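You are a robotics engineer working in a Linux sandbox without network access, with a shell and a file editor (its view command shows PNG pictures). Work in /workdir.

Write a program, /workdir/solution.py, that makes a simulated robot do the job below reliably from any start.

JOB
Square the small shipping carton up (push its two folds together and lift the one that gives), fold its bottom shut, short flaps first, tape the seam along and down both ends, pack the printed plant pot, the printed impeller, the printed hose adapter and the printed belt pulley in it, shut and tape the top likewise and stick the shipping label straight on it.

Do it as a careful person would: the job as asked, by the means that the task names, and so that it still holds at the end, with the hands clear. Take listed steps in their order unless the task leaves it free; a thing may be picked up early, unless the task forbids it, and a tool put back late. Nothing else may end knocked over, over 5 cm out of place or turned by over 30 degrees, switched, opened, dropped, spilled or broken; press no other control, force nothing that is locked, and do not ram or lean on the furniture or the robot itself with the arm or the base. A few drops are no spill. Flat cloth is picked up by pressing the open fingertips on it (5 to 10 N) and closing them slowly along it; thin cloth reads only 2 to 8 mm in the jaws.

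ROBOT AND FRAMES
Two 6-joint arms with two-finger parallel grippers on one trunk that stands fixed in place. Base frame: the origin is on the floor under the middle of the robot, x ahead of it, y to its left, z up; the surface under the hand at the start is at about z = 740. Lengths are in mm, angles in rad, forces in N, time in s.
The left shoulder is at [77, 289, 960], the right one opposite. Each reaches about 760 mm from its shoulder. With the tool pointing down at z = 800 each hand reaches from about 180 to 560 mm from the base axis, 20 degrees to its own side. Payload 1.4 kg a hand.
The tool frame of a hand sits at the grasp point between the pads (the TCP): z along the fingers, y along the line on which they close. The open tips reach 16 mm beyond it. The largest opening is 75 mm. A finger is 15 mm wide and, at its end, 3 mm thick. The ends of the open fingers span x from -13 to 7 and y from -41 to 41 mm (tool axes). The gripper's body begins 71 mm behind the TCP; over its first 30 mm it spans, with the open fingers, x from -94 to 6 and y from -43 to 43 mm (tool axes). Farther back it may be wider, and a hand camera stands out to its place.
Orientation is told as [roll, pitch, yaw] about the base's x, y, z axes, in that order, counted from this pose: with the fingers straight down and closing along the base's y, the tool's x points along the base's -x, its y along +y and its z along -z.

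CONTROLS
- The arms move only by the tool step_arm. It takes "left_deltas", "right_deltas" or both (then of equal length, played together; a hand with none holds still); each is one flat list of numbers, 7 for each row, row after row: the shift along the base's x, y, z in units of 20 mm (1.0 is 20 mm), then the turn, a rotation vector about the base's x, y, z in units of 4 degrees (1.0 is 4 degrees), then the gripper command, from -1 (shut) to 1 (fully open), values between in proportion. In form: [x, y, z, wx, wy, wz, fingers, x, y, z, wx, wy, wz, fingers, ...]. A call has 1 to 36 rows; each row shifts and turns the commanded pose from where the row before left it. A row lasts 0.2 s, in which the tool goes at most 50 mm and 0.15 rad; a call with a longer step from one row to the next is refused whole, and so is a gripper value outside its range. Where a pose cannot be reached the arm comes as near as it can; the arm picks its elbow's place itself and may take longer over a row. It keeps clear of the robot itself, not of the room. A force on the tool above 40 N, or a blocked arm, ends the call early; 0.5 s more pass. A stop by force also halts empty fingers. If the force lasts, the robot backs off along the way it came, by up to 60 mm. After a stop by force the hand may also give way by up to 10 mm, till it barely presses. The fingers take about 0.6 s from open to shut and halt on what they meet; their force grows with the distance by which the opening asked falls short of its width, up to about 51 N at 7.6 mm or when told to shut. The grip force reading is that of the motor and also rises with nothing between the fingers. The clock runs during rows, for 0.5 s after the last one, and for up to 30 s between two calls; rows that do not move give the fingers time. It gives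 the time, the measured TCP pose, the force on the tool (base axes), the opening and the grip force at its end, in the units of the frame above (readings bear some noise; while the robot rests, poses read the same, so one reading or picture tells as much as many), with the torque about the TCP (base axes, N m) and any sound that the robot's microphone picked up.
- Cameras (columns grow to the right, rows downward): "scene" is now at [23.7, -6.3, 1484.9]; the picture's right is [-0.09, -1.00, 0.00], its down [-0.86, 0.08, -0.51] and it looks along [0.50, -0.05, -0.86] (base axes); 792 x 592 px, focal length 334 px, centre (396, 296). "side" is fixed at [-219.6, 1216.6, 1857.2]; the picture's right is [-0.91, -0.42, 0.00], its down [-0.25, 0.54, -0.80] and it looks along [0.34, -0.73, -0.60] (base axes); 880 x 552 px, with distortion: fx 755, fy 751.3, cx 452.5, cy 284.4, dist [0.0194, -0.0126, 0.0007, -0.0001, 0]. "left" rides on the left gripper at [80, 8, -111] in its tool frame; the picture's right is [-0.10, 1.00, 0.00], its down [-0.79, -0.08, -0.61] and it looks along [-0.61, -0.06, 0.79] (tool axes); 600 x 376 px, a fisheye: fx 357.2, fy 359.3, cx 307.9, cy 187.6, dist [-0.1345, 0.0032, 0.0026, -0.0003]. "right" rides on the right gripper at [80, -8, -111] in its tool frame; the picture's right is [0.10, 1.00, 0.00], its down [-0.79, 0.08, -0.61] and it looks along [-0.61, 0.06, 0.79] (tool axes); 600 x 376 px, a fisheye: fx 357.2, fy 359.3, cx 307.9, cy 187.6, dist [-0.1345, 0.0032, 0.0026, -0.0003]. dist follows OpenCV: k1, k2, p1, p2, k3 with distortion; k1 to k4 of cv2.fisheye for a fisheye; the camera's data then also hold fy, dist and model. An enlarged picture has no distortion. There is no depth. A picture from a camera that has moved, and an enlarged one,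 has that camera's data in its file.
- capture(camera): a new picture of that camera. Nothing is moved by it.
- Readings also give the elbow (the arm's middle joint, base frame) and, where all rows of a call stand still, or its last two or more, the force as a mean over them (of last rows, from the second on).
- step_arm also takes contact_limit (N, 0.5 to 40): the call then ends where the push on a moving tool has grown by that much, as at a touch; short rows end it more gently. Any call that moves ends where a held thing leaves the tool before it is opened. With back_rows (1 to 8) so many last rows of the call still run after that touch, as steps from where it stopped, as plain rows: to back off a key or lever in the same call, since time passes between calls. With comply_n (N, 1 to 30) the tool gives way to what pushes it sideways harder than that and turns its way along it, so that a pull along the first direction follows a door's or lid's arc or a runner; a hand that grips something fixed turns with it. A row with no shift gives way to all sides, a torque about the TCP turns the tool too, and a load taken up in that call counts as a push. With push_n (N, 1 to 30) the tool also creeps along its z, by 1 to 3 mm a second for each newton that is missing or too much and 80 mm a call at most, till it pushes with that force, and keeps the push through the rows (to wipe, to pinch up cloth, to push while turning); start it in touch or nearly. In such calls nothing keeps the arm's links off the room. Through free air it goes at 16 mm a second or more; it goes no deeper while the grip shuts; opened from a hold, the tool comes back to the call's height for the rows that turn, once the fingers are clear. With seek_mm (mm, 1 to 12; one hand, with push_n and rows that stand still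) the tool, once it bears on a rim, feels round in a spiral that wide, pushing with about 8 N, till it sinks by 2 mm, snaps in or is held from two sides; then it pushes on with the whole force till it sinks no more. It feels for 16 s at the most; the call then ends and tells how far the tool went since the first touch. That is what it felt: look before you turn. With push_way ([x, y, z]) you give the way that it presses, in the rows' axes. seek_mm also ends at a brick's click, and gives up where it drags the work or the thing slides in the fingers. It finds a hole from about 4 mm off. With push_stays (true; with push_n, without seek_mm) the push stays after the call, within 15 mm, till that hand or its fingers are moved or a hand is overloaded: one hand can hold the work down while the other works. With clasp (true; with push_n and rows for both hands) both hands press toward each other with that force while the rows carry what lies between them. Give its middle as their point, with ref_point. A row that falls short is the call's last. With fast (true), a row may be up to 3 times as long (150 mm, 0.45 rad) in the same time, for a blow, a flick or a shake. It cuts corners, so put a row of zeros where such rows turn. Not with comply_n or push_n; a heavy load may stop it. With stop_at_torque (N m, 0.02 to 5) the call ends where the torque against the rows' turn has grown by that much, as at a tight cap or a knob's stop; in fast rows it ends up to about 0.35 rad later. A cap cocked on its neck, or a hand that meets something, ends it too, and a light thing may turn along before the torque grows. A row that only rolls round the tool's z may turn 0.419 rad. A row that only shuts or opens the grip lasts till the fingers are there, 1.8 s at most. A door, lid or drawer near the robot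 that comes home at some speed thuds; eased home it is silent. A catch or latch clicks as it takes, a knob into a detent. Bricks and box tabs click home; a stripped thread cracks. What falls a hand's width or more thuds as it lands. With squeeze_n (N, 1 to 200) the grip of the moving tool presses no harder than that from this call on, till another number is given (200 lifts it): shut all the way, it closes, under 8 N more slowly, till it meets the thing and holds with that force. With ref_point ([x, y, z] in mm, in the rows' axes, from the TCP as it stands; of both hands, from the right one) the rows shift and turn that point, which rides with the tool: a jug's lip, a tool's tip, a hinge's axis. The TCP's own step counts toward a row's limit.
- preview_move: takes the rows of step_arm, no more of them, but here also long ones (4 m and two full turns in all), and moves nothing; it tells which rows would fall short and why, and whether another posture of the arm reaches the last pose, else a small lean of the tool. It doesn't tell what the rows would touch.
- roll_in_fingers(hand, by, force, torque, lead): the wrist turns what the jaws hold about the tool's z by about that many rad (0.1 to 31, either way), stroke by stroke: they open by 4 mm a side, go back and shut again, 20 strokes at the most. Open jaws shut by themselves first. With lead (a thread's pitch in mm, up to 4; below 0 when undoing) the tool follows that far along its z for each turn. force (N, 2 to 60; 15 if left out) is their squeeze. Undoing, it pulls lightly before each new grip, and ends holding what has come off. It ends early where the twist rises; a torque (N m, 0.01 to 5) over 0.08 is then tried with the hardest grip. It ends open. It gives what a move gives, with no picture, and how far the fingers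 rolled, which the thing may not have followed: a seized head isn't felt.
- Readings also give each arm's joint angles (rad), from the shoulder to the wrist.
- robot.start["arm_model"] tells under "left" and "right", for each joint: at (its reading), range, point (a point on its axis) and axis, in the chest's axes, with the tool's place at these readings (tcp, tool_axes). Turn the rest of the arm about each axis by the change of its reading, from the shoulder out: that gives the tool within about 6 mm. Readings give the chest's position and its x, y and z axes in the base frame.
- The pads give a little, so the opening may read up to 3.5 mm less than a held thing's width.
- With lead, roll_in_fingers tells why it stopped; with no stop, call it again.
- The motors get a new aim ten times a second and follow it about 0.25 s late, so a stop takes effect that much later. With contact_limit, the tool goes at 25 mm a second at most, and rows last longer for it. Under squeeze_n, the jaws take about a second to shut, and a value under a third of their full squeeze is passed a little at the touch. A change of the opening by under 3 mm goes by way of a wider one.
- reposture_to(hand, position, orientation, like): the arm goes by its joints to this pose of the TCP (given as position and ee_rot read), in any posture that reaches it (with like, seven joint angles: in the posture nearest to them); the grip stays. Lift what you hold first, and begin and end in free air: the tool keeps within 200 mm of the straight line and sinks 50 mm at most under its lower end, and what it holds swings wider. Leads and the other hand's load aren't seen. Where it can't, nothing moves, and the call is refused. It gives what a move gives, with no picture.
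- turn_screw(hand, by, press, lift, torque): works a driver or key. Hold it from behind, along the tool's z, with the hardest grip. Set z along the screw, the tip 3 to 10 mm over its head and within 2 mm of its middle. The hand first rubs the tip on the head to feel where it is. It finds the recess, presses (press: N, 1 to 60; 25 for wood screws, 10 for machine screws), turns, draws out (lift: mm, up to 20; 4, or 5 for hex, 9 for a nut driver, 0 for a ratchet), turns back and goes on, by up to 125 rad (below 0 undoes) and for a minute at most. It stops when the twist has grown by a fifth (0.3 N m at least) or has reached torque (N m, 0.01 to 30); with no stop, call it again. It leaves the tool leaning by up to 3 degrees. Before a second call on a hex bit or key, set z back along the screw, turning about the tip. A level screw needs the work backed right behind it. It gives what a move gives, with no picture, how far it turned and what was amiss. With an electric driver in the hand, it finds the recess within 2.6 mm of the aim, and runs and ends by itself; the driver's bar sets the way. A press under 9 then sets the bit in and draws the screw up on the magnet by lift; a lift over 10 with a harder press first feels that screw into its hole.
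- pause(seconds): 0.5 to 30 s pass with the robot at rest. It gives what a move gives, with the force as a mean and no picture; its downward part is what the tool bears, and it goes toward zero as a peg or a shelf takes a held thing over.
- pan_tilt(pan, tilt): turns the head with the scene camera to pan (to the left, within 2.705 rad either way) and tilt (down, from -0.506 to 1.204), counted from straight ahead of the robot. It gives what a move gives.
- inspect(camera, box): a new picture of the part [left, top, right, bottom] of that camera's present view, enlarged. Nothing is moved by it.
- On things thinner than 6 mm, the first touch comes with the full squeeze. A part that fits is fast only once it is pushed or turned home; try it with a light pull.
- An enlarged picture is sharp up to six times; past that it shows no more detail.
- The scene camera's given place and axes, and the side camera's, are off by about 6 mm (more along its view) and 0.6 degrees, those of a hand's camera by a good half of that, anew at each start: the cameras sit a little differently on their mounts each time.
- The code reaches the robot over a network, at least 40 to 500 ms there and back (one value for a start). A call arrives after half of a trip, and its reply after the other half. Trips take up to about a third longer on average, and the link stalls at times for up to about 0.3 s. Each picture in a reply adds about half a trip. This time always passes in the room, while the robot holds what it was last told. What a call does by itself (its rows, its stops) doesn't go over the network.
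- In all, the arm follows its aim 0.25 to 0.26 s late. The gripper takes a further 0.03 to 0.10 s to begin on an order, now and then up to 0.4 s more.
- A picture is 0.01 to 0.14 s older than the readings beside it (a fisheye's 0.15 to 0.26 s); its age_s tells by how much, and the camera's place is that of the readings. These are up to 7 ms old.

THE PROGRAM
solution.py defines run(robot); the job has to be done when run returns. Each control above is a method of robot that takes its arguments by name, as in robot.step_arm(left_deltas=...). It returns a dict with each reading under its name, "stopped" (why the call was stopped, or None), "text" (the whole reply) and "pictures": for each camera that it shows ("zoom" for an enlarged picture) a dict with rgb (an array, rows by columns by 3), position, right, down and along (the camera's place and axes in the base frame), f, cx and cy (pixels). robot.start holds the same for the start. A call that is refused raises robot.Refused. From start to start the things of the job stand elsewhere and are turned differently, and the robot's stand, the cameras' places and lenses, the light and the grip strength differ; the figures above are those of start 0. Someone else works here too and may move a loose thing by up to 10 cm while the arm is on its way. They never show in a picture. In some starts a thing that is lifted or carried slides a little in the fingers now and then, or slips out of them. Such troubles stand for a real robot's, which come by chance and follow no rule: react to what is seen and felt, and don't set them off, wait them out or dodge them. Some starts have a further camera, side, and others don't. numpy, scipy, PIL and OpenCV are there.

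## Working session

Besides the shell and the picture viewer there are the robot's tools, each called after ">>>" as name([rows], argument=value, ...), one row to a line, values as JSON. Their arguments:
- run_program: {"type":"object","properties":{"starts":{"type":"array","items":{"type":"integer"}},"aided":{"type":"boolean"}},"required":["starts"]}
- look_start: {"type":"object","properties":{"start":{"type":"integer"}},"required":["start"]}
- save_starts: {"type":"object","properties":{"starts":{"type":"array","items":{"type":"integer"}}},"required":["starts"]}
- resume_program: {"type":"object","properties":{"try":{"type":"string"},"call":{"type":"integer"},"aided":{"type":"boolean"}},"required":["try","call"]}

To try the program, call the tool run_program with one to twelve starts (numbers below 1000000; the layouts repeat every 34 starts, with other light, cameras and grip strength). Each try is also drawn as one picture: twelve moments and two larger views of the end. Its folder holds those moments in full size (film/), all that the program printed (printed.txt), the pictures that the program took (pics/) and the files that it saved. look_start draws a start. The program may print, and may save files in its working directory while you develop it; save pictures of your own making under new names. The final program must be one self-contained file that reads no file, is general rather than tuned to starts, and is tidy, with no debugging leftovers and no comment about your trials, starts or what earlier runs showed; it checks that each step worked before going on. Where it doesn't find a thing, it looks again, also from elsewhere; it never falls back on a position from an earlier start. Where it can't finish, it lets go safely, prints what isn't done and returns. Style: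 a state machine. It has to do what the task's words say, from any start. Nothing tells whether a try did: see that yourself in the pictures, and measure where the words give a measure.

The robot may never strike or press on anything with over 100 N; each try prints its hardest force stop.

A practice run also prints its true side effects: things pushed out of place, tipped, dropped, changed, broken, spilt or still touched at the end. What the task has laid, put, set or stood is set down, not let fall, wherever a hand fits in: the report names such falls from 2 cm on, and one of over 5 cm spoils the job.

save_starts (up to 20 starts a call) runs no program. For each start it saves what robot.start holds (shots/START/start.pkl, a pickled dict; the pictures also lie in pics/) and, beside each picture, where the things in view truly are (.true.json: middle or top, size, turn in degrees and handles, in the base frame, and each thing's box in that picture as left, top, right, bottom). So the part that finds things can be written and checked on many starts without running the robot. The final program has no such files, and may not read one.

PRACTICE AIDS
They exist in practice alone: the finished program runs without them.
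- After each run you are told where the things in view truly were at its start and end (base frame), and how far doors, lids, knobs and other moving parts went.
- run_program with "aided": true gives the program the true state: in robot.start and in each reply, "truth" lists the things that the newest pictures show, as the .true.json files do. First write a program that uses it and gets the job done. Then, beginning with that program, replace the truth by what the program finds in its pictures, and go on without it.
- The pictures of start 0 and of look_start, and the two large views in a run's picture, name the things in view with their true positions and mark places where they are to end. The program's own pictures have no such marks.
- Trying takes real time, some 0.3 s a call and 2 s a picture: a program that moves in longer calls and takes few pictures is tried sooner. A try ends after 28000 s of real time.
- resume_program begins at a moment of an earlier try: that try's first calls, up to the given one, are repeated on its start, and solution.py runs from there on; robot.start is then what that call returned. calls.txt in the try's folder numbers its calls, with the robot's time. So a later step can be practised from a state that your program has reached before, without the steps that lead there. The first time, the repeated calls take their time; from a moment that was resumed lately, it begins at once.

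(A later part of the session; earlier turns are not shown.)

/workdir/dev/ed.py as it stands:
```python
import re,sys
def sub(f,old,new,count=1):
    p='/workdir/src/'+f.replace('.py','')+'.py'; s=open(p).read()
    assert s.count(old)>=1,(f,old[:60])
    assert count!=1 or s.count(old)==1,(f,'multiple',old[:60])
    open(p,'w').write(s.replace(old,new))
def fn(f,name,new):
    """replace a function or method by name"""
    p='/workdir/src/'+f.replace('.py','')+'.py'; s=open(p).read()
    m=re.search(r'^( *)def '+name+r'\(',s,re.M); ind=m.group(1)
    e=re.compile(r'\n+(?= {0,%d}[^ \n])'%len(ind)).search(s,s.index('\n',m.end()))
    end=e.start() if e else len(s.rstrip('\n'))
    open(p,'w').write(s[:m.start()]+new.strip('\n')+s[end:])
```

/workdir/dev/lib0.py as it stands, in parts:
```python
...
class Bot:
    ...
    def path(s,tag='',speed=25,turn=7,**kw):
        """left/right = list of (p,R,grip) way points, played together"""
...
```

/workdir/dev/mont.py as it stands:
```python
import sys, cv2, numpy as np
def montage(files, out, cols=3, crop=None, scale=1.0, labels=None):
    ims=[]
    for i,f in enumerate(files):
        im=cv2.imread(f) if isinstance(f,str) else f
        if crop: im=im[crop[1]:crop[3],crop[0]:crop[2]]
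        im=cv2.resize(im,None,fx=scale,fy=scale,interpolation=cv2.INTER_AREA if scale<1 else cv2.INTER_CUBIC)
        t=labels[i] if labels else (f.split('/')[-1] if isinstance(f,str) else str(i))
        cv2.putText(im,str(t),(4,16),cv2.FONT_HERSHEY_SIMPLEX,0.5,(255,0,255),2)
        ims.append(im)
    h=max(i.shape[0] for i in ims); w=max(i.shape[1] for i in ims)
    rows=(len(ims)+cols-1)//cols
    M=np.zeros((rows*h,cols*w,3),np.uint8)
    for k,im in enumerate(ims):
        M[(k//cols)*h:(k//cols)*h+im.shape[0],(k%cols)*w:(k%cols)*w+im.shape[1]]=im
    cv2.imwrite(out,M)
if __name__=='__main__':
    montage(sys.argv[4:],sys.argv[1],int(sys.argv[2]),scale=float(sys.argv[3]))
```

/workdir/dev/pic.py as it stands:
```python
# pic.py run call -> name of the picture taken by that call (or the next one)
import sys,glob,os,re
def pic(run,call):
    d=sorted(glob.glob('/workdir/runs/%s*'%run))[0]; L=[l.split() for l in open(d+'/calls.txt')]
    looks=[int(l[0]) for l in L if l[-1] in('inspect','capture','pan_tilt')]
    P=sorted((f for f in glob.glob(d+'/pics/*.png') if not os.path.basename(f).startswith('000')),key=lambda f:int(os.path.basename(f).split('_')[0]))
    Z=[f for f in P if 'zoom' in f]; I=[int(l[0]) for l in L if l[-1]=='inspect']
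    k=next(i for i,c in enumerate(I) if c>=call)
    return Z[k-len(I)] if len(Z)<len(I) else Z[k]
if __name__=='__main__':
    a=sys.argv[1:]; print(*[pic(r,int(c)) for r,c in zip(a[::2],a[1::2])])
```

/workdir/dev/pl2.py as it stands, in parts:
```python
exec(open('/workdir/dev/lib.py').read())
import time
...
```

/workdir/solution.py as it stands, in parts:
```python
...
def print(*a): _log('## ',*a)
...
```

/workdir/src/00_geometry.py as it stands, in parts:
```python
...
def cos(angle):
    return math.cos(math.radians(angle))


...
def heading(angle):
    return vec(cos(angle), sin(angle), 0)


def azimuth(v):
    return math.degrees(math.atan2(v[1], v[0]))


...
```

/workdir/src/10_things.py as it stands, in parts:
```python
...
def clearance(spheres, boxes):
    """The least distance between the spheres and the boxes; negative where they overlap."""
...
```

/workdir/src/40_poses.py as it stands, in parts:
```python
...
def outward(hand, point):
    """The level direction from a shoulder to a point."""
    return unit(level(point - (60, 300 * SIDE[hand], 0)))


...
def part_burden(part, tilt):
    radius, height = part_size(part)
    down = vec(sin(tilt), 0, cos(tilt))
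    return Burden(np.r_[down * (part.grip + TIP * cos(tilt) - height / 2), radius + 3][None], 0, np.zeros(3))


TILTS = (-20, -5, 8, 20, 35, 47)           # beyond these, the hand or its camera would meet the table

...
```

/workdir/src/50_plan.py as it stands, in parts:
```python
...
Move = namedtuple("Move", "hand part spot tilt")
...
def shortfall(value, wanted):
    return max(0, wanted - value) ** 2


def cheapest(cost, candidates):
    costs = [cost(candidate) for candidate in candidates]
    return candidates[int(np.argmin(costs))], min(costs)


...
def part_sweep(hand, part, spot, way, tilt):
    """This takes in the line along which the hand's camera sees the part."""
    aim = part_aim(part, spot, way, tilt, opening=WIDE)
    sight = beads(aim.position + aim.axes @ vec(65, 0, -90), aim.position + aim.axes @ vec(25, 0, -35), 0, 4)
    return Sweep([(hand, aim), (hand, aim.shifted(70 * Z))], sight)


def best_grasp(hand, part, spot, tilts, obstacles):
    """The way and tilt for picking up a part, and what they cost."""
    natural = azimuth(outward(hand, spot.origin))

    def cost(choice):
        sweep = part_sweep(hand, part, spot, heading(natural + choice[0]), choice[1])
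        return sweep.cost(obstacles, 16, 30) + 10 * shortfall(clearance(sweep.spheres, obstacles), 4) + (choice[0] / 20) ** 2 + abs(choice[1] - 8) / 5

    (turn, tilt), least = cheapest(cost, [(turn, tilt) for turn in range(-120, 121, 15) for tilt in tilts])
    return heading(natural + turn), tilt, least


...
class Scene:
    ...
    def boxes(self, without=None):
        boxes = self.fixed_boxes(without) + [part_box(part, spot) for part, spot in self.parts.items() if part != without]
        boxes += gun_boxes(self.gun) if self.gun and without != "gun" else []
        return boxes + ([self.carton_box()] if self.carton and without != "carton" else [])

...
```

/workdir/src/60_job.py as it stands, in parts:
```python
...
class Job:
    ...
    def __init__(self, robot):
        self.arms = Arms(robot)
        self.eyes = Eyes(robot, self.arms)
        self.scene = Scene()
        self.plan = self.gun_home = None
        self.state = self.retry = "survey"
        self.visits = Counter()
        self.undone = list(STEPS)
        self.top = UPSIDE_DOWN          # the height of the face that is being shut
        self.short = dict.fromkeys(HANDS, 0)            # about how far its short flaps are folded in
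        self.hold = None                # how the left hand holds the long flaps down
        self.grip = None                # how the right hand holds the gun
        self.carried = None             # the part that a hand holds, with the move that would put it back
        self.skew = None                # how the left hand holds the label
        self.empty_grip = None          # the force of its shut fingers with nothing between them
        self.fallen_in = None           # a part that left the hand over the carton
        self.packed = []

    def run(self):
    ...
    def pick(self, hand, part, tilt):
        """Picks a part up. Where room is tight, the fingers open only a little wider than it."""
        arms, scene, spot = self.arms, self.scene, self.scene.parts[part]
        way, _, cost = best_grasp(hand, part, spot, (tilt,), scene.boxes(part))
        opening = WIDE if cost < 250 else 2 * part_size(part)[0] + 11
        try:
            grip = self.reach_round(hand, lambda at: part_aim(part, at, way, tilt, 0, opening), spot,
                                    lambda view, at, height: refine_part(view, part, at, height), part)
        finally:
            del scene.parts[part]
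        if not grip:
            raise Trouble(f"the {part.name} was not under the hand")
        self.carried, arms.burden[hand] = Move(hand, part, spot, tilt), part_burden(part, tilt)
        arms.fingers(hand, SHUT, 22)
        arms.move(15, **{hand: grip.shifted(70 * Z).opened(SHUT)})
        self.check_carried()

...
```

```bash
cd /workdir && sed -n '/^#43[0-9] /,/^#454 /p' runs/123_start47/log.txt | tail -16 | cut -c1-150; echo; grep -n "> parts\|^##\|^== pack" runs/123_start64/log.txt | tail -12 | cut -c1-190; python3 dev/mont.py view/a.png 4 .5 $(for s in 37 40 46 47 58 59 64 65 66 67; do ls runs/123_start$s/pics/*zoom.png | tail -1; done) $(python3 dev/pic.py 123_start47 458)
```

```text
#438 863s reach_roun:263 tou |l 510,319,752 e3,1,9 F1,-1,4 w75.0
#439 865s reach_roun:264 rea |l 503,318,772 e-3,0,-5 F-7,-1,0 w75.0
   > refine_part #441 plant pot 503,320,0 from 503,320,0 | 496,322,764 y93.0 t0
#442 867s reach_roun:272 rea |l 505,319,773 e-1,1,-3 F3,-1,-1 w75.0
#443 868s reach_roun:273 set |l 505,318,773 e-2,0,-4 F0,0,-1 w75.0
#444 870s pick:289 fin |l 505,318,775 e-2,1,-3 F0,0,0 w51.2
#445 871s pick:290 pic |l 506,319,839 e0,1,-6 F-8,-1,-2 w51.2
#446 878s pack:852 tra |l 441,-4,970 e2,2,1 F2,-1,2 w51.2
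#447 879s pack:853 set |l 438,-6,968 e0,2,0 F9,-3,3 w51.2
   > fit_carton #448 432,21,90 [] q0.95 | C 509,21,792 y-90.0 t90 in 432,21,748 bb=90 bt=-12 bw=90 fb=90 ft=-4 lt=-14 lw=89 rt=-9 rw=89
#449 883s pack:856 pac |l 408,-2,818 e1,0,-3 F11,-6,0 w51.2
#450 884s set_down:300 set |l 409,-3,800 e2,-1,13 F4,-3,6 w51.2
#451 887s set_down:301 tou |l 411,-3,796 e4,-1,27 F-2,0,11 w51.0
#452 888s set_down:301 tou |l 410,-4,797 e3,-2,18 F-3,3,6 w51.0
#453 889s set_down:302 set |l 409,-3,801 e2,0,3 F4,-3,0 w51.0
#454 890s set_down:305 fin |l 408,-3,797 e1,0,-1 F-9,8,0 w63.0

357:== pack call 333
381:   > parts [('plan', '476,363,764', 0), ('impe', '450,-95,763', 3), ('hose', '528,-469,759', 0), ('belt', '411,28,760', 2)] C 512,-26,792 y-87.0 t90 in 435,-30,748 bb=90 bt=-
384:== pack call 361
409:   > parts [('plan', '476,363,764', 0), ('impe', '453,-92,763', 3), ('hose', '463,-10,765', 5), ('belt', '416,32,759', 0)] C 519,-26,792 y-90.0 t90 in 442,-26,748 bb=90 bw=9
412:== pack call 390
429:##  pack: the move ended early: stopped in row 5 (left hand): the held thing left the tool; the commanded pose is now the measured one
437:== pack call 415
466:   > parts [('plan', '413,-33,768', 79), ('impe', '450,-92,763', 3), ('hose', '457,-11,765', 5), ('belt', '413,32,758', 0)] C 515,-25,792 y-89.0 t90 in 438,-26,748 bb=90 bt=-
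469:== pack call 449
503:##  fold_long_flaps: the move ended early: a pose was out of reach
618:##  return_gun: the move ended early: a pose was out of reach
681:##  The job is done.
```

View /workdir/view/a.png

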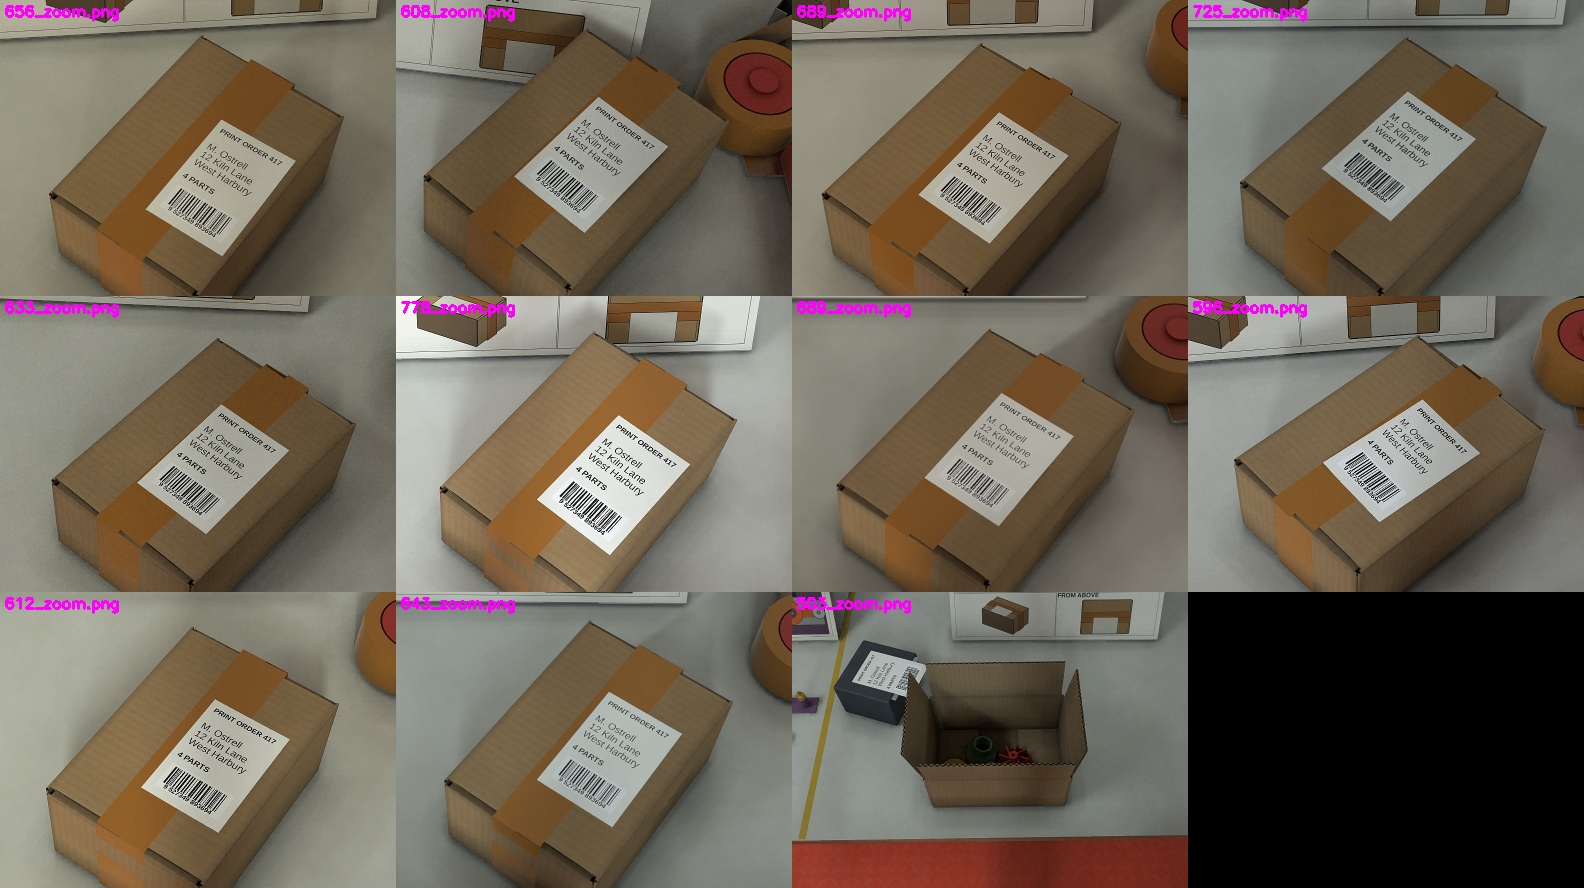

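```bash
cd /workdir && ./mk final && python3 - <<'EOF'
import ast,re
s=open('solution.py').read(); t=ast.parse(s)
names=set()
for n in ast.walk(t):
    if isinstance(n,(ast.FunctionDef,ast.ClassDef)): names.add(n.name)
for n in t.body:
    if isinstance(n,ast.Assign):
        for x in ast.walk(n):
            if isinstance(x,ast.Name) and isinstance(x.ctx,ast.Store): names.add(x.id)
    if isinstance(n,(ast.Import,ast.ImportFrom)):
        for a in n.names: names.add(a.asname or a.name)
print('unused:',[n for n in sorted(names) if len(re.findall(r'\b'+re.escape(n)+r'\b',s))<2])
# unused params
for n in ast.walk(t):
    if isinstance(n,ast.FunctionDef):
        used={x.id for b in n.body for x in ast.walk(b) if isinstance(x,ast.Name)}
        un=[a.arg for a in n.args.args+n.args.kwonlyargs if a.arg not in used and a.arg!='self']
        if un: print(n.name,un)
attrs=set(re.findall(r'self\.(\w+)',s))
print('attrs once:',[a for a in attrs if len(re.findall(r'\.'+a+r'\b',s))<2 and a not in names])
print('lines',s.count('\n'),'longest',sorted(map(len,s.split('\n')))[-12:], sum(len(l)>140 for l in s.split('\n')))
EOF
sed -n 1,30p solution.py; grep -n "#" src/[0-4]*.py | grep -v "# -----" | sed -E 's/^src\/([0-9]+)[a-z_]*.py:([0-9]+):.*#/\1:\2 #/' | cut -c1-170
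```

```text
15:58:09
unused: []
attrs once: []
lines 2489 longest [147, 149, 149, 149, 149, 150, 150, 150, 151, 153, 156, 164] 30
"""Make up a shipping carton, pack four printed parts in it, seal it and label it.

The job is a state machine (class Job). Each state looks before it acts, checks its result and names the next state.
Lengths are in mm and forces in N; angles are in degrees, except joint angles and the robot's own readings.
"""
import math
from collections import Counter, namedtuple
from contextlib import suppress
from itertools import islice, permutations

import cv2
import numpy as np
from scipy.optimize import least_squares, minimize
from scipy.spatial.transform import Rotation

X, Y, Z = np.eye(3)
HANDS = ("left", "right")
SIDE = {"left": 1, "right": -1}
OTHER = {"left": "right", "right": "left"}
TABLE = 740.0


class Trouble(Exception):
    """A step did not work; the state machine may try it again."""


# ---------------------------------------------------------------- geometry

def vec(*values):
    return np.array(values[0] if len(values) == 1 else values, float)
10:35 # A part is a stack of drums (radius, bottom, top); it is gripped with the fingertips at grip height.
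10:53 # The tape gun lies on its side, x towards its roller; its own frame has z = 0 in the middle of the tape's width.
10:70 # The feeder's x points to the label's free end.
10:80 # The instruction board leans back along its x; it is known by its brown pictures (to the left, up, radius).
10:94 # The carton's x runs along its seam. Flat, its spot is the middle of the lower long wall.
10:97 # the height of the shut upper face, standing on the open flaps or on the bottom
20:3 # Colours after white balance: hue from, hue to, saturation from, to, brightness from, to (the table's is 1).
20:257 # a patch at the upper edge may be the floor
30:5 # N m per rad
30:6 # mm, and mm per N: an arm whose command leads by much more counts as blocked
30:44 # What a hand carries, in the tool's frame: spheres round it, its weight and where that acts.
30:229 # friction may hide a push, so that a pressing arm counts as blocked
30:240 # a stop tells both arms to stay where they are
40:3 # the seam's heading for two-handed work, and for taping
40:4 # how far the short top flaps stand out for packing
40:40 # A quarter turn about the seam's direction, near side up. From the middle of the walls, as the carton is before: how far it
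40:41 # reaches down and away from the robot, and where the fingertips go (away, up). They are open, and so turn it with them.
40:47 # The ways in which the carton with the taped bottom can be: the box that it fills, and the turn that it needs next.
40:132 # A grip on the tape gun's handle: the tool's pose in the gun's frame. The gun is fetched by a plain one and
40:133 # works by the reversed one, with the hand's camera towards the roll.
40:167 # beyond these, the hand or its camera would meet the table
40:169 # Where each part goes in the carton, how far the tool leans so that the hand fits in, where the hand enters, and at
40:170 # what height it moves aside. The places are a little too far out: the hand then nudges the carton, and so is at its wall.
```

```bash
cd /workdir && cat > /tmp/e.py <<'EOF'
import sys
sys.path.insert(0,'/workdir/dev')
from ed import *
fn('50_plan','best_grasp','''def best_grasp(hand, part, spot, tilts, obstacles, failed=()):
    """The way and tilt for picking up a part, and what they cost. Ways that have failed cost more."""
    natural = azimuth(outward(hand, spot.origin))

    def cost(choice):
        turn, tilt = choice
        way = heading(natural + turn)
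        sweep = part_sweep(hand, part, spot, way, tilt)
        return sweep.cost(obstacles, 16, 30) + 10 * shortfall(clearance(sweep.spheres, obstacles), 4) \\
            + (turn / 20) ** 2 + abs(tilt - 8) / 5 + sum(200 for other in failed if other @ way > cos(10))

    (turn, tilt), least = cheapest(cost, [(turn, tilt) for turn in range(-120, 121, 15) for tilt in tilts])
    return heading(natural + turn), tilt, least
''')
sub('60_job','''        way, _, cost = best_grasp(hand, part, spot, (tilt,), scene.boxes(part))
''','''        way, _, cost = best_grasp(hand, part, spot, (tilt,), scene.boxes(part), self.failed_ways)
        self.failed_ways.append(way)
''')
sub('60_job','''        self.carried, arms.burden[hand] = Move(hand, part, spot, tilt), part_burden(part, tilt)
''','''        self.carried, arms.burden[hand], self.failed_ways = Move(hand, part, spot, tilt), part_burden(part, tilt), []
''')
sub('60_job','''        self.packed = []
''','''        self.failed_ways = []           # of reaching round the part that is to be picked up
        self.packed = []
''')
sub('40_poses','47)           # beyond','47)    # beyond')
EOF
python3 /tmp/e.py; ./mk none "_MOST=7"; grep -n "_PATCH" dev/harness.py | cut -c1-150
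```

```text
15:58:29
74:            globals()["job"]=job; exec(_PATCH,globals())
```

```bash
cd /workdir && sed -i 's/^_MOST=4/_MOST=8/' dev/harness.py && ./mk none
```

```text
15:58:38
```

>>> run_program(starts=[35,69,41,38,39,42,44,43,48,52,55,57], aided=true)

```text
start 35: the program ran to its end; ended at 1369 s after 745 calls; force stops 0; side effects: none; picture: runs/128_start35/film.png
truly, at the start (base frame, mm): small shipping carton middle [350.0, 69.0, 742.0], turned -3.0 degrees; printed plant pot middle [328.0, 434.0, 764.0], turned -4.0 degrees; small shipping carton inside top [347.0, 25.0, 818.0], turned -3.0 degrees; printed impeller middle [262.0, 307.0, 753.0], turned 165.0 degrees; printed hose adapter middle [394.0, -203.0, 759.0], turned -132.0 degrees; printed belt pulley middle [313.0, -378.0, 751.0], turned 34.0 degrees; shipping label middle [364.0, 294.0, 815.0], turned -72.0 degrees; label feeder middle [388.0, 302.0, 777.0], turned -72.0 degrees; small shipping carton left bottom flap middle [309.0, -13.0, 748.0], turned to 0.0 degrees (shut 90.0, open 0.0); small shipping carton front bottom flap middle [344.0, -19.0, 742.0], turned to 0.0 degrees (shut 90.0, open 0.0); small shipping carton left top flap middle [319.0, 156.0, 748.0], turned to 0.0 degrees (shut 90.0, open 0.0); small shipping carton front top flap middle [355.0, 158.0, 742.0], turned to 0.0 degrees (shut 90.0, open 0.0); small shipping carton left wall middle [314.0, 71.0, 748.0], turned to 2.0 degrees (shut 90.0, open 0.0); small shipping carton back top flap middle [504.0, 149.0, 751.0], turned to 0.0 degrees (shut 90.0, open 0.0); small shipping carton back bottom flap middle [494.0, -28.0, 751.0], turned to 0.0 degrees (shut 90.0, open 0.0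); small shipping carton back wall middle [499.0, 60.0, 751.0], turned to 178.0 degrees (shut 90.0, open 0.0)
truly, at the end (base frame, mm): small shipping carton middle [498.0, -30.0, 793.0], turned -46.0 degrees; printed plant pot middle [436.0, -110.0, 768.0], turned 31.0 degrees; small shipping carton inside top [443.0, -83.0, 748.0], turned -46.0 degrees; printed impeller middle [507.0, -116.0, 761.0], turned -46.0 degrees; printed hose adapter middle [439.0, -54.0, 766.0], turned -13.0 degrees; printed belt pulley middle [376.0, -46.0, 758.0], turned -146.0 degrees; shipping label middle [310.0, 16.0, 740.0], turned -136.0 degrees; small shipping carton back top flap middle [419.0, -114.0, 843.0], turned to 90.4 degrees (shut 90.0, open 0.0); label feeder middle [388.0, 302.0, 777.0], turned -72.0 degrees
truly, parts that move: small shipping carton left bottom flap turns from 90 (shut) to 0 (open) degrees: 0 at the start, 0 to 165.7 on the way, 90 at the end; small shipping carton front bottom flap turns from 90 (shut) to 0 (open) degrees: 0 at the start, -0.1 to 90.8 on the way, 90.3 at the end; small shipping carton left top flap turns from 90 (shut) to 0 (open) degrees: 0 at the start, -17.6 to 156.1 on the way, 94.7 at the end; small shipping carton front top flap turns from 90 (shut) to 0 (open) degrees: 0 at the start, -22.3 to 90.2 on the way, 90.1 at the end; small shipping carton left wall turns from 90 (shut) to 0 (open) degrees: 2 at the start, 2 to 135 on the way, 87.5 at the end; small shipping carton back top flap turns from 90 (shut) to 0 (open) degrees: 0 at the start, -24.9 to 90.6 on the way, 90.4 at the end; small shipping carton back bottom flap turns from 90 (shut) to 0 (open) degrees: 0 at the start, 0 to 90 on the way, 90 at the end; small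 shipping carton back wall turns from 90 (shut) to 0 (open) degrees: 178 at the start, 45 to 178 on the way, 92.5 at the end

start 69: the program ran to its end; ended at 1424 s after 679 calls; force stops 2, the hardest at 62 N; side effects: none; picture: runs/128_start69/film.png
truly, at the start (base frame, mm): small shipping carton middle [350.0, 69.0, 742.0], turned -3.0 degrees; printed plant pot middle [328.0, 434.0, 764.0], turned -4.0 degrees; small shipping carton inside top [347.0, 25.0, 818.0], turned -3.0 degrees; printed impeller middle [262.0, 307.0, 753.0], turned 165.0 degrees; printed hose adapter middle [394.0, -203.0, 759.0], turned -132.0 degrees; printed belt pulley middle [313.0, -378.0, 751.0], turned 34.0 degrees; shipping label middle [364.0, 294.0, 815.0], turned -72.0 degrees; small shipping carton left bottom flap middle [309.0, -13.0, 748.0], turned to 0.0 degrees (shut 90.0, open 0.0); small shipping carton front bottom flap middle [344.0, -19.0, 742.0], turned to 0.0 degrees (shut 90.0, open 0.0); label feeder middle [388.0, 302.0, 777.0], turned -72.0 degrees; small shipping carton left wall middle [314.0, 71.0, 748.0], turned to 2.0 degrees (shut 90.0, open 0.0); small shipping carton left top flap middle [319.0, 156.0, 748.0], turned to 0.0 degrees (shut 90.0, open 0.0); small shipping carton front top flap middle [355.0, 158.0, 742.0], turned to 0.0 degrees (shut 90.0, open 0.0); small shipping carton back bottom flap middle [494.0, -28.0, 751.0], turned to 0.0 degrees (shut 90.0, open 0.0); small shipping carton back wall middle [499.0, 60.0, 751.0], turned to 178.0 degrees (shut 90.0, open 0.0); small shipping carton back top flap middle [504.0, 149.0, 751.0], turned to 0.0 degrees (shut 90.0, open 0.0)
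truly, at the end (base frame, mm): small shipping carton middle [503.0, -33.0, 792.0], turned -47.0 degrees; printed plant pot middle [435.0, -109.0, 767.0], turned -142.0 degrees; small shipping carton inside top [447.0, -86.0, 748.0], turned -47.0 degrees; printed impeller middle [506.0, -122.0, 760.0], turned -36.0 degrees; printed hose adapter middle [445.0, -53.0, 765.0], turned -55.0 degrees; printed belt pulley middle [378.0, -46.0, 758.0], turned -148.0 degrees; shipping label middle [428.0, -98.0, 845.0], turned -138.0 degrees; small shipping carton back top flap middle [422.0, -116.0, 843.0], turned to 90.2 degrees (shut 90.0, open 0.0); small shipping carton right top flap middle [498.0, -142.0, 839.0], turned to 90.4 degrees (shut 90.0, open 0.0); label feeder middle [388.0, 302.0, 777.0], turned -72.0 degrees
truly, parts that move: small shipping carton left bottom flap turns from 90 (shut) to 0 (open) degrees: 0 at the start, 0 to 162.6 on the way, 89.7 at the end; small shipping carton front bottom flap turns from 90 (shut) to 0 (open) degrees: 0 at the start, -0.1 to 90.8 on the way, 90 at the end; small shipping carton left wall turns from 90 (shut) to 0 (open) degrees: 2 at the start, 2 to 135 on the way, 88.1 at the end; small shipping carton left top flap turns from 90 (shut) to 0 (open) degrees: 0 at the start, -14.6 to 156.1 on the way, 94.7 at the end; small shipping carton front top flap turns from 90 (shut) to 0 (open) degrees: 0 at the start, -23.8 to 90.4 on the way, 90.2 at the end; small shipping carton back bottom flap turns from 90 (shut) to 0 (open) degrees: 0 at the start, 0 to 90.2 on the way, 90 at the end; small shipping carton back wall turns from 90 (shut) to 0 (open) degrees: 178 at the start, 45 to 178 on the way, 91.9 at the end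; small shipping carton back top flap turns from 90 (shut) to 0 (open) degrees: 0 at the start, -26.5 to 90.4 on the way, 90.2 at the end

start 41: the program ran to its end; ended at 153 s after 137 calls; force stops 0; side effects: none; picture: runs/128_start41/film.png
truly, at the start (base frame, mm): small shipping carton middle [520.0, -298.0, 742.0], turned -134.0 degrees; printed plant pot middle [695.0, 33.0, 764.0], turned 177.0 degrees; small shipping carton inside top [487.0, -267.0, 818.0], turned -134.0 degrees; printed impeller middle [581.0, -79.0, 753.0], turned -160.0 degrees; printed hose adapter middle [204.0, -374.0, 759.0], turned -176.0 degrees; printed belt pulley middle [158.0, -466.0, 751.0], turned 67.0 degrees; shipping label middle [766.0, -141.0, 815.0], turned -66.0 degrees; small shipping carton back bottom flap middle [351.0, -344.0, 751.0], turned to 0.0 degrees (shut 90.0, open 0.0); small shipping carton right bottom flap middle [330.0, -372.0, 744.0], turned to -0.0 degrees (shut 90.0, open 0.0); small shipping carton back wall middle [415.0, -406.0, 751.0], turned to 178.0 degrees (shut 90.0, open 0.0); small shipping carton front bottom flap middle [456.0, -236.0, 742.0], turned to 0.0 degrees (shut 90.0, open 0.0); small shipping carton left bottom flap middle [483.0, -214.0, 748.0], turned to 0.0 degrees (shut 90.0, open 0.0); small shipping carton left wall middle [544.0, -273.0, 748.0], turned to 2.0 degrees (shut 90.0, open 0.0); small shipping carton back top flap middle [479.0, -468.0, 751.0], turned to 0.0 degrees (shut 90.0, open 0.0); small shipping carton front top flap middle [583.0, -360.0, 742.0], turned to 0.0 degrees (shut 90.0, open 0.0); small shipping carton left top flap middle [605.0, -332.0, 748.0], turned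 to 0.0 degrees (shut 90.0, open 0.0)
truly, at the end (base frame, mm): small shipping carton middle [520.0, -298.0, 742.0], turned -134.0 degrees; printed plant pot middle [695.0, 33.0, 764.0], turned 177.0 degrees; small shipping carton inside top [487.0, -267.0, 818.0], turned -134.0 degrees; printed impeller middle [581.0, -79.0, 753.0], turned -160.0 degrees; printed hose adapter middle [204.0, -374.0, 759.0], turned -176.0 degrees; printed belt pulley middle [158.0, -466.0, 751.0], turned 67.0 degrees; shipping label middle [766.0, -141.0, 815.0], turned -66.0 degrees
truly, parts that move: small shipping carton back bottom flap turns from 90 (shut) to 0 (open) degrees: 0 at the start, 0 to 0 on the way, 0 at the end; small shipping carton right bottom flap turns from 90 (shut) to 0 (open) degrees: -0 at the start, -0 to -0 on the way, -0 at the end; small shipping carton back wall turns from 90 (shut) to 0 (open) degrees: 178 at the start, 178 to 178 on the way, 178 at the end; small shipping carton front bottom flap turns from 90 (shut) to 0 (open) degrees: 0 at the start, 0 to 0 on the way, 0 at the end; small shipping carton left bottom flap turns from 90 (shut) to 0 (open) degrees: 0 at the start, 0 to 0 on the way, 0 at the end; small shipping carton left wall turns from 90 (shut) to 0 (open) degrees: 2 at the start, 2 to 2 on the way, 2 at the end; small shipping carton back top flap turns from 90 (shut) to 0 (open) degrees: 0 at the start, 0 to 0 on the way, 0 at the end; small shipping carton front top flap turns from 90 (shut) to 0 (open) degrees: 0 at the start, 0 to 0 on the way, 0 at the end

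start 38: the program ran to its end; ended at 1182 s after 600 calls; force stops 0; side effects: none; picture: runs/128_start38/film.png
truly, at the start (base frame, mm): small shipping carton middle [486.0, 29.0, 742.0], turned -114.0 degrees; printed plant pot middle [419.0, 220.0, 764.0], turned -177.0 degrees; small shipping carton inside top [445.0, 47.0, 818.0], turned -114.0 degrees; printed impeller middle [504.0, 391.0, 753.0], turned -45.0 degrees; printed hose adapter middle [356.0, -278.0, 759.0], turned -85.0 degrees; printed belt pulley middle [362.0, -364.0, 751.0], turned 75.0 degrees; shipping label middle [663.0, 262.0, 815.0], turned -16.0 degrees; small shipping carton right bottom flap middle [334.0, -107.0, 744.0], turned to -0.0 degrees (shut 90.0, open 0.0); small shipping carton back bottom flap middle [344.0, -73.0, 751.0], turned to 0.0 degrees (shut 90.0, open 0.0); small shipping carton back wall middle [426.0, -109.0, 751.0], turned to 178.0 degrees (shut 90.0, open 0.0); small shipping carton back top flap middle [507.0, -144.0, 751.0], turned to 0.0 degrees (shut 90.0, open 0.0); cooling duct middle [405.0, 482.0, 750.0], turned -90.0 degrees; small shipping carton front bottom flap middle [404.0, 64.0, 742.0], turned to 0.0 degrees (shut 90.0, open 0.0); steel thumb nut middle [400.0, 600.0, 749.0], turned -90.0 degrees; small shipping carton left bottom flap middle [422.0, 95.0, 748.0], turned to 0.0 degrees (shut 90.0, open 0.0); small shipping carton left wall middle [500.0, 61.0, 748.0], turned to 2.0 degrees (shut 90.0, open 0.0)
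truly, at the end (base frame, mm): small shipping carton middle [483.0, -27.0, 792.0], turned -42.0 degrees; printed plant pot middle [426.0, -114.0, 769.0], turned -179.0 degrees; small shipping carton inside top [431.0, -83.0, 748.0], turned -42.0 degrees; printed impeller middle [502.0, -127.0, 760.0], turned -35.0 degrees; printed hose adapter middle [423.0, -52.0, 765.0], turned 48.0 degrees; printed belt pulley middle [360.0, -48.0, 758.0], turned -152.0 degrees; shipping label middle [408.0, -92.0, 845.0], turned -132.0 degrees; small shipping carton back top flap middle [405.0, -113.0, 843.0], turned to 90.4 degrees (shut 90.0, open 0.0); small shipping carton right top flap middle [486.0, -133.0, 839.0], turned to 91.0 degrees (shut 90.0, open 0.0)
truly, parts that move: small shipping carton right bottom flap turns from 90 (shut) to 0 (open) degrees: -0 at the start, -0 to 170 on the way, 89.7 at the end; small shipping carton back bottom flap turns from 90 (shut) to 0 (open) degrees: 0 at the start, -1.4 to 91.1 on the way, 90 at the end; small shipping carton back wall turns from 90 (shut) to 0 (open) degrees: 178 at the start, 45 to 178 on the way, 90.3 at the end; small shipping carton back top flap turns from 90 (shut) to 0 (open) degrees: 0 at the start, -26.8 to 90.5 on the way, 90.4 at the end; small shipping carton front bottom flap turns from 90 (shut) to 0 (open) degrees: 0 at the start, -0.1 to 91.1 on the way, 90 at the end; small shipping carton left bottom flap turns from 90 (shut) to 0 (open) degrees: 0 at the start, 0 to 155.1 on the way, 89.7 at the end; small shipping carton left wall turns from 90 (shut) to 0 (open) degrees: 2 at the start, 2 to 135 on the way, 89.7 at the end; small shipping carton front top flap turns from 90 (shut) to 0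 (open) degrees: 0 at the start, -22.9 to 90.5 on the way, 90.3 at the end

start 39: the program ran to its end; ended at 1248 s after 600 calls; force stops 0; side effects: none; picture: runs/128_start39/film.png
truly, at the start (base frame, mm): small shipping carton middle [503.0, -26.0, 742.0], turned -96.0 degrees; printed plant pot middle [554.0, 340.0, 764.0], turned 155.0 degrees; small shipping carton inside top [459.0, -21.0, 818.0], turned -96.0 degrees; printed impeller middle [500.0, 142.0, 753.0], turned 6.0 degrees; printed hose adapter middle [450.0, -344.0, 759.0], turned -80.0 degrees; printed belt pulley middle [471.0, -431.0, 751.0], turned -177.0 degrees; shipping label middle [618.0, 170.0, 815.0], turned -47.0 degrees; steel thumb nut middle [450.0, 550.0, 749.0], turned -90.0 degrees; cooling duct middle [455.0, 432.0, 750.0], turned -90.0 degrees; small shipping carton back bottom flap middle [398.0, -165.0, 751.0], turned to 0.0 degrees (shut 90.0, open 0.0); silicone heater cover middle [540.0, 420.0, 751.0], turned -90.0 degrees; small shipping carton back wall middle [487.0, -175.0, 751.0], turned to 178.0 degrees (shut 90.0, open 0.0); small shipping carton front bottom flap middle [415.0, -16.0, 742.0], turned to 0.0 degrees (shut 90.0, open 0.0); small shipping carton left bottom flap middle [422.0, 19.0, 748.0], turned to 0.0 degrees (shut 90.0, open 0.0); clogged nozzle middle [620.0, 434.0, 764.0], turned -90.0 degrees; new nozzle middle [620.0, 386.0, 764.0], turned -90.0 degrees
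truly, at the end (base frame, mm): small shipping carton middle [537.0, 1.0, 793.0], turned -37.0 degrees; printed plant pot middle [485.0, -82.0, 767.0], turned 166.0 degrees; small shipping carton inside top [491.0, -60.0, 748.0], turned -37.0 degrees; printed impeller middle [555.0, -90.0, 760.0], turned -55.0 degrees; printed hose adapter middle [488.0, -32.0, 765.0], turned 90.0 degrees; printed belt pulley middle [425.0, -35.0, 758.0], turned -49.0 degrees; shipping label middle [476.0, -73.0, 845.0], turned -128.0 degrees; small shipping carton back top flap middle [471.0, -93.0, 843.0], turned to 90.2 degrees (shut 90.0, open 0.0)
truly, parts that move: small shipping carton back bottom flap turns from 90 (shut) to 0 (open) degrees: 0 at the start, -1.1 to 90.8 on the way, 89.9 at the end; small shipping carton back wall turns from 90 (shut) to 0 (open) degrees: 178 at the start, 45 to 178 on the way, 91.7 at the end; small shipping carton front bottom flap turns from 90 (shut) to 0 (open) degrees: 0 at the start, -0.1 to 90.9 on the way, 89.9 at the end; small shipping carton left bottom flap turns from 90 (shut) to 0 (open) degrees: 0 at the start, 0 to 168.3 on the way, 89.7 at the end; small shipping carton left wall turns from 90 (shut) to 0 (open) degrees: 2 at the start, 2 to 135 on the way, 88.3 at the end; small shipping carton left top flap turns from 90 (shut) to 0 (open) degrees: 0 at the start, -19.2 to 156 on the way, 94.6 at the end; small shipping carton front top flap turns from 90 (shut) to 0 (open) degrees: 0 at the start, -18.7 to 90.5 on the way, 90.3 at the end; small shipping carton back top flap turns from 90 (shut) to 0 (open) degrees: 0 at the start, -25.6 to 90.6 on the way, 90.2 at the end

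start 42: the program ran to its end; ended at 1103 s after 552 calls; force stops 0; side effects: none; picture: runs/128_start42/film.png
truly, at the start (base frame, mm): small shipping carton middle [424.0, -26.0, 742.0], turned -79.0 degrees; printed plant pot middle [364.0, 359.0, 764.0], turned -7.0 degrees; small shipping carton inside top [380.0, -34.0, 818.0], turned -79.0 degrees; printed impeller middle [611.0, 130.0, 753.0], turned 91.0 degrees; printed hose adapter middle [311.0, -262.0, 759.0], turned 70.0 degrees; printed belt pulley middle [319.0, -412.0, 751.0], turned -21.0 degrees; shipping label middle [567.0, 278.0, 815.0], turned -43.0 degrees; cooling duct middle [355.0, 482.0, 750.0], turned -90.0 degrees; steel thumb nut middle [350.0, 600.0, 749.0], turned -90.0 degrees; small shipping carton back bottom flap middle [365.0, -190.0, 751.0], turned to 0.0 degrees (shut 90.0, open 0.0); small shipping carton front bottom flap middle [337.0, -43.0, 742.0], turned to 0.0 degrees (shut 90.0, open 0.0); silicone heater cover middle [440.0, 470.0, 751.0], turned -90.0 degrees; small shipping carton left bottom flap middle [334.0, -7.0, 748.0], turned to 0.0 degrees (shut 90.0, open 0.0); small shipping carton back wall middle [452.0, -173.0, 751.0], turned to 178.0 degrees (shut 90.0, open 0.0); small shipping carton left wall middle [417.0, 9.0, 748.0], turned to 2.0 degrees (shut 90.0, open 0.0); clogged nozzle middle [520.0, 484.0, 764.0], turned -90.0 degrees
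truly, at the end (base frame, mm): small shipping carton middle [498.0, -21.0, 793.0], turned -42.0 degrees; printed plant pot middle [438.0, -104.0, 767.0], turned -58.0 degrees; small shipping carton inside top [447.0, -77.0, 748.0], turned -42.0 degrees; printed impeller middle [510.0, -114.0, 760.0], turned 84.0 degrees; printed hose adapter middle [443.0, -54.0, 765.0], turned -168.0 degrees; printed belt pulley middle [384.0, -53.0, 758.0], turned 156.0 degrees; shipping label middle [428.0, -91.0, 845.0], turned -131.0 degrees; small shipping carton back top flap middle [425.0, -110.0, 843.0], turned to 90.2 degrees (shut 90.0, open 0.0); small shipping carton right top flap middle [502.0, -130.0, 839.0], turned to 90.4 degrees (shut 90.0, open 0.0)
truly, parts that move: small shipping carton back bottom flap turns from 90 (shut) to 0 (open) degrees: 0 at the start, -2.1 to 90.7 on the way, 90 at the end; small shipping carton front bottom flap turns from 90 (shut) to 0 (open) degrees: 0 at the start, -0.1 to 90.7 on the way, 90 at the end; small shipping carton left bottom flap turns from 90 (shut) to 0 (open) degrees: 0 at the start, 0 to 170.8 on the way, 89.7 at the end; small shipping carton back wall turns from 90 (shut) to 0 (open) degrees: 178 at the start, 45 to 178 on the way, 92.6 at the end; small shipping carton left wall turns from 90 (shut) to 0 (open) degrees: 2 at the start, 2 to 135 on the way, 87.4 at the end; small shipping carton back top flap turns from 90 (shut) to 0 (open) degrees: 0 at the start, -26 to 90.4 on the way, 90.2 at the end; small shipping carton front top flap turns from 90 (shut) to 0 (open) degrees: 0 at the start, -21 to 90.4 on the way, 90.3 at the end; small shipping carton left top flap turns from 90 (shut) to 0 (open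) degrees: 0 at the start, -26.6 to 156.1 on the way, 94.7 at the end

start 44: the program ran to its end; ended at 1624 s after 662 calls; force stops 0; side effects: none; picture: runs/128_start44/film.png
truly, at the start (base frame, mm): small shipping carton middle [450.0, -9.0, 742.0], turned -58.0 degrees; printed plant pot middle [410.0, 309.0, 764.0], turned 88.0 degrees; small shipping carton inside top [412.0, -32.0, 818.0], turned -58.0 degrees; printed impeller middle [358.0, 207.0, 753.0], turned 123.0 degrees; printed hose adapter middle [365.0, -257.0, 759.0], turned 107.0 degrees; printed belt pulley middle [350.0, -423.0, 751.0], turned 85.0 degrees; shipping label middle [613.0, 323.0, 815.0], turned -10.0 degrees; small shipping carton left bottom flap middle [360.0, -24.0, 748.0], turned to 0.0 degrees (shut 90.0, open 0.0); small shipping carton left wall middle [432.0, 21.0, 748.0], turned to 2.0 degrees (shut 90.0, open 0.0); small shipping carton front bottom flap middle [375.0, -56.0, 742.0], turned to 0.0 degrees (shut 90.0, open 0.0); small shipping carton left top flap middle [504.0, 66.0, 748.0], turned to 0.0 degrees (shut 90.0, open 0.0); small shipping carton back bottom flap middle [454.0, -183.0, 751.0], turned to 0.0 degrees (shut 90.0, open 0.0); small shipping carton front top flap middle [526.0, 38.0, 742.0], turned to 0.0 degrees (shut 90.0, open 0.0); small shipping carton back wall middle [530.0, -136.0, 751.0], turned to 178.0 degrees (shut 90.0, open 0.0); small shipping carton back top flap middle [605.0, -89.0, 751.0], turned to 0.0 degrees (shut 90.0, open 0.0); label feeder middle [617.0, 349.0, 777.0], turned -10.0 degrees
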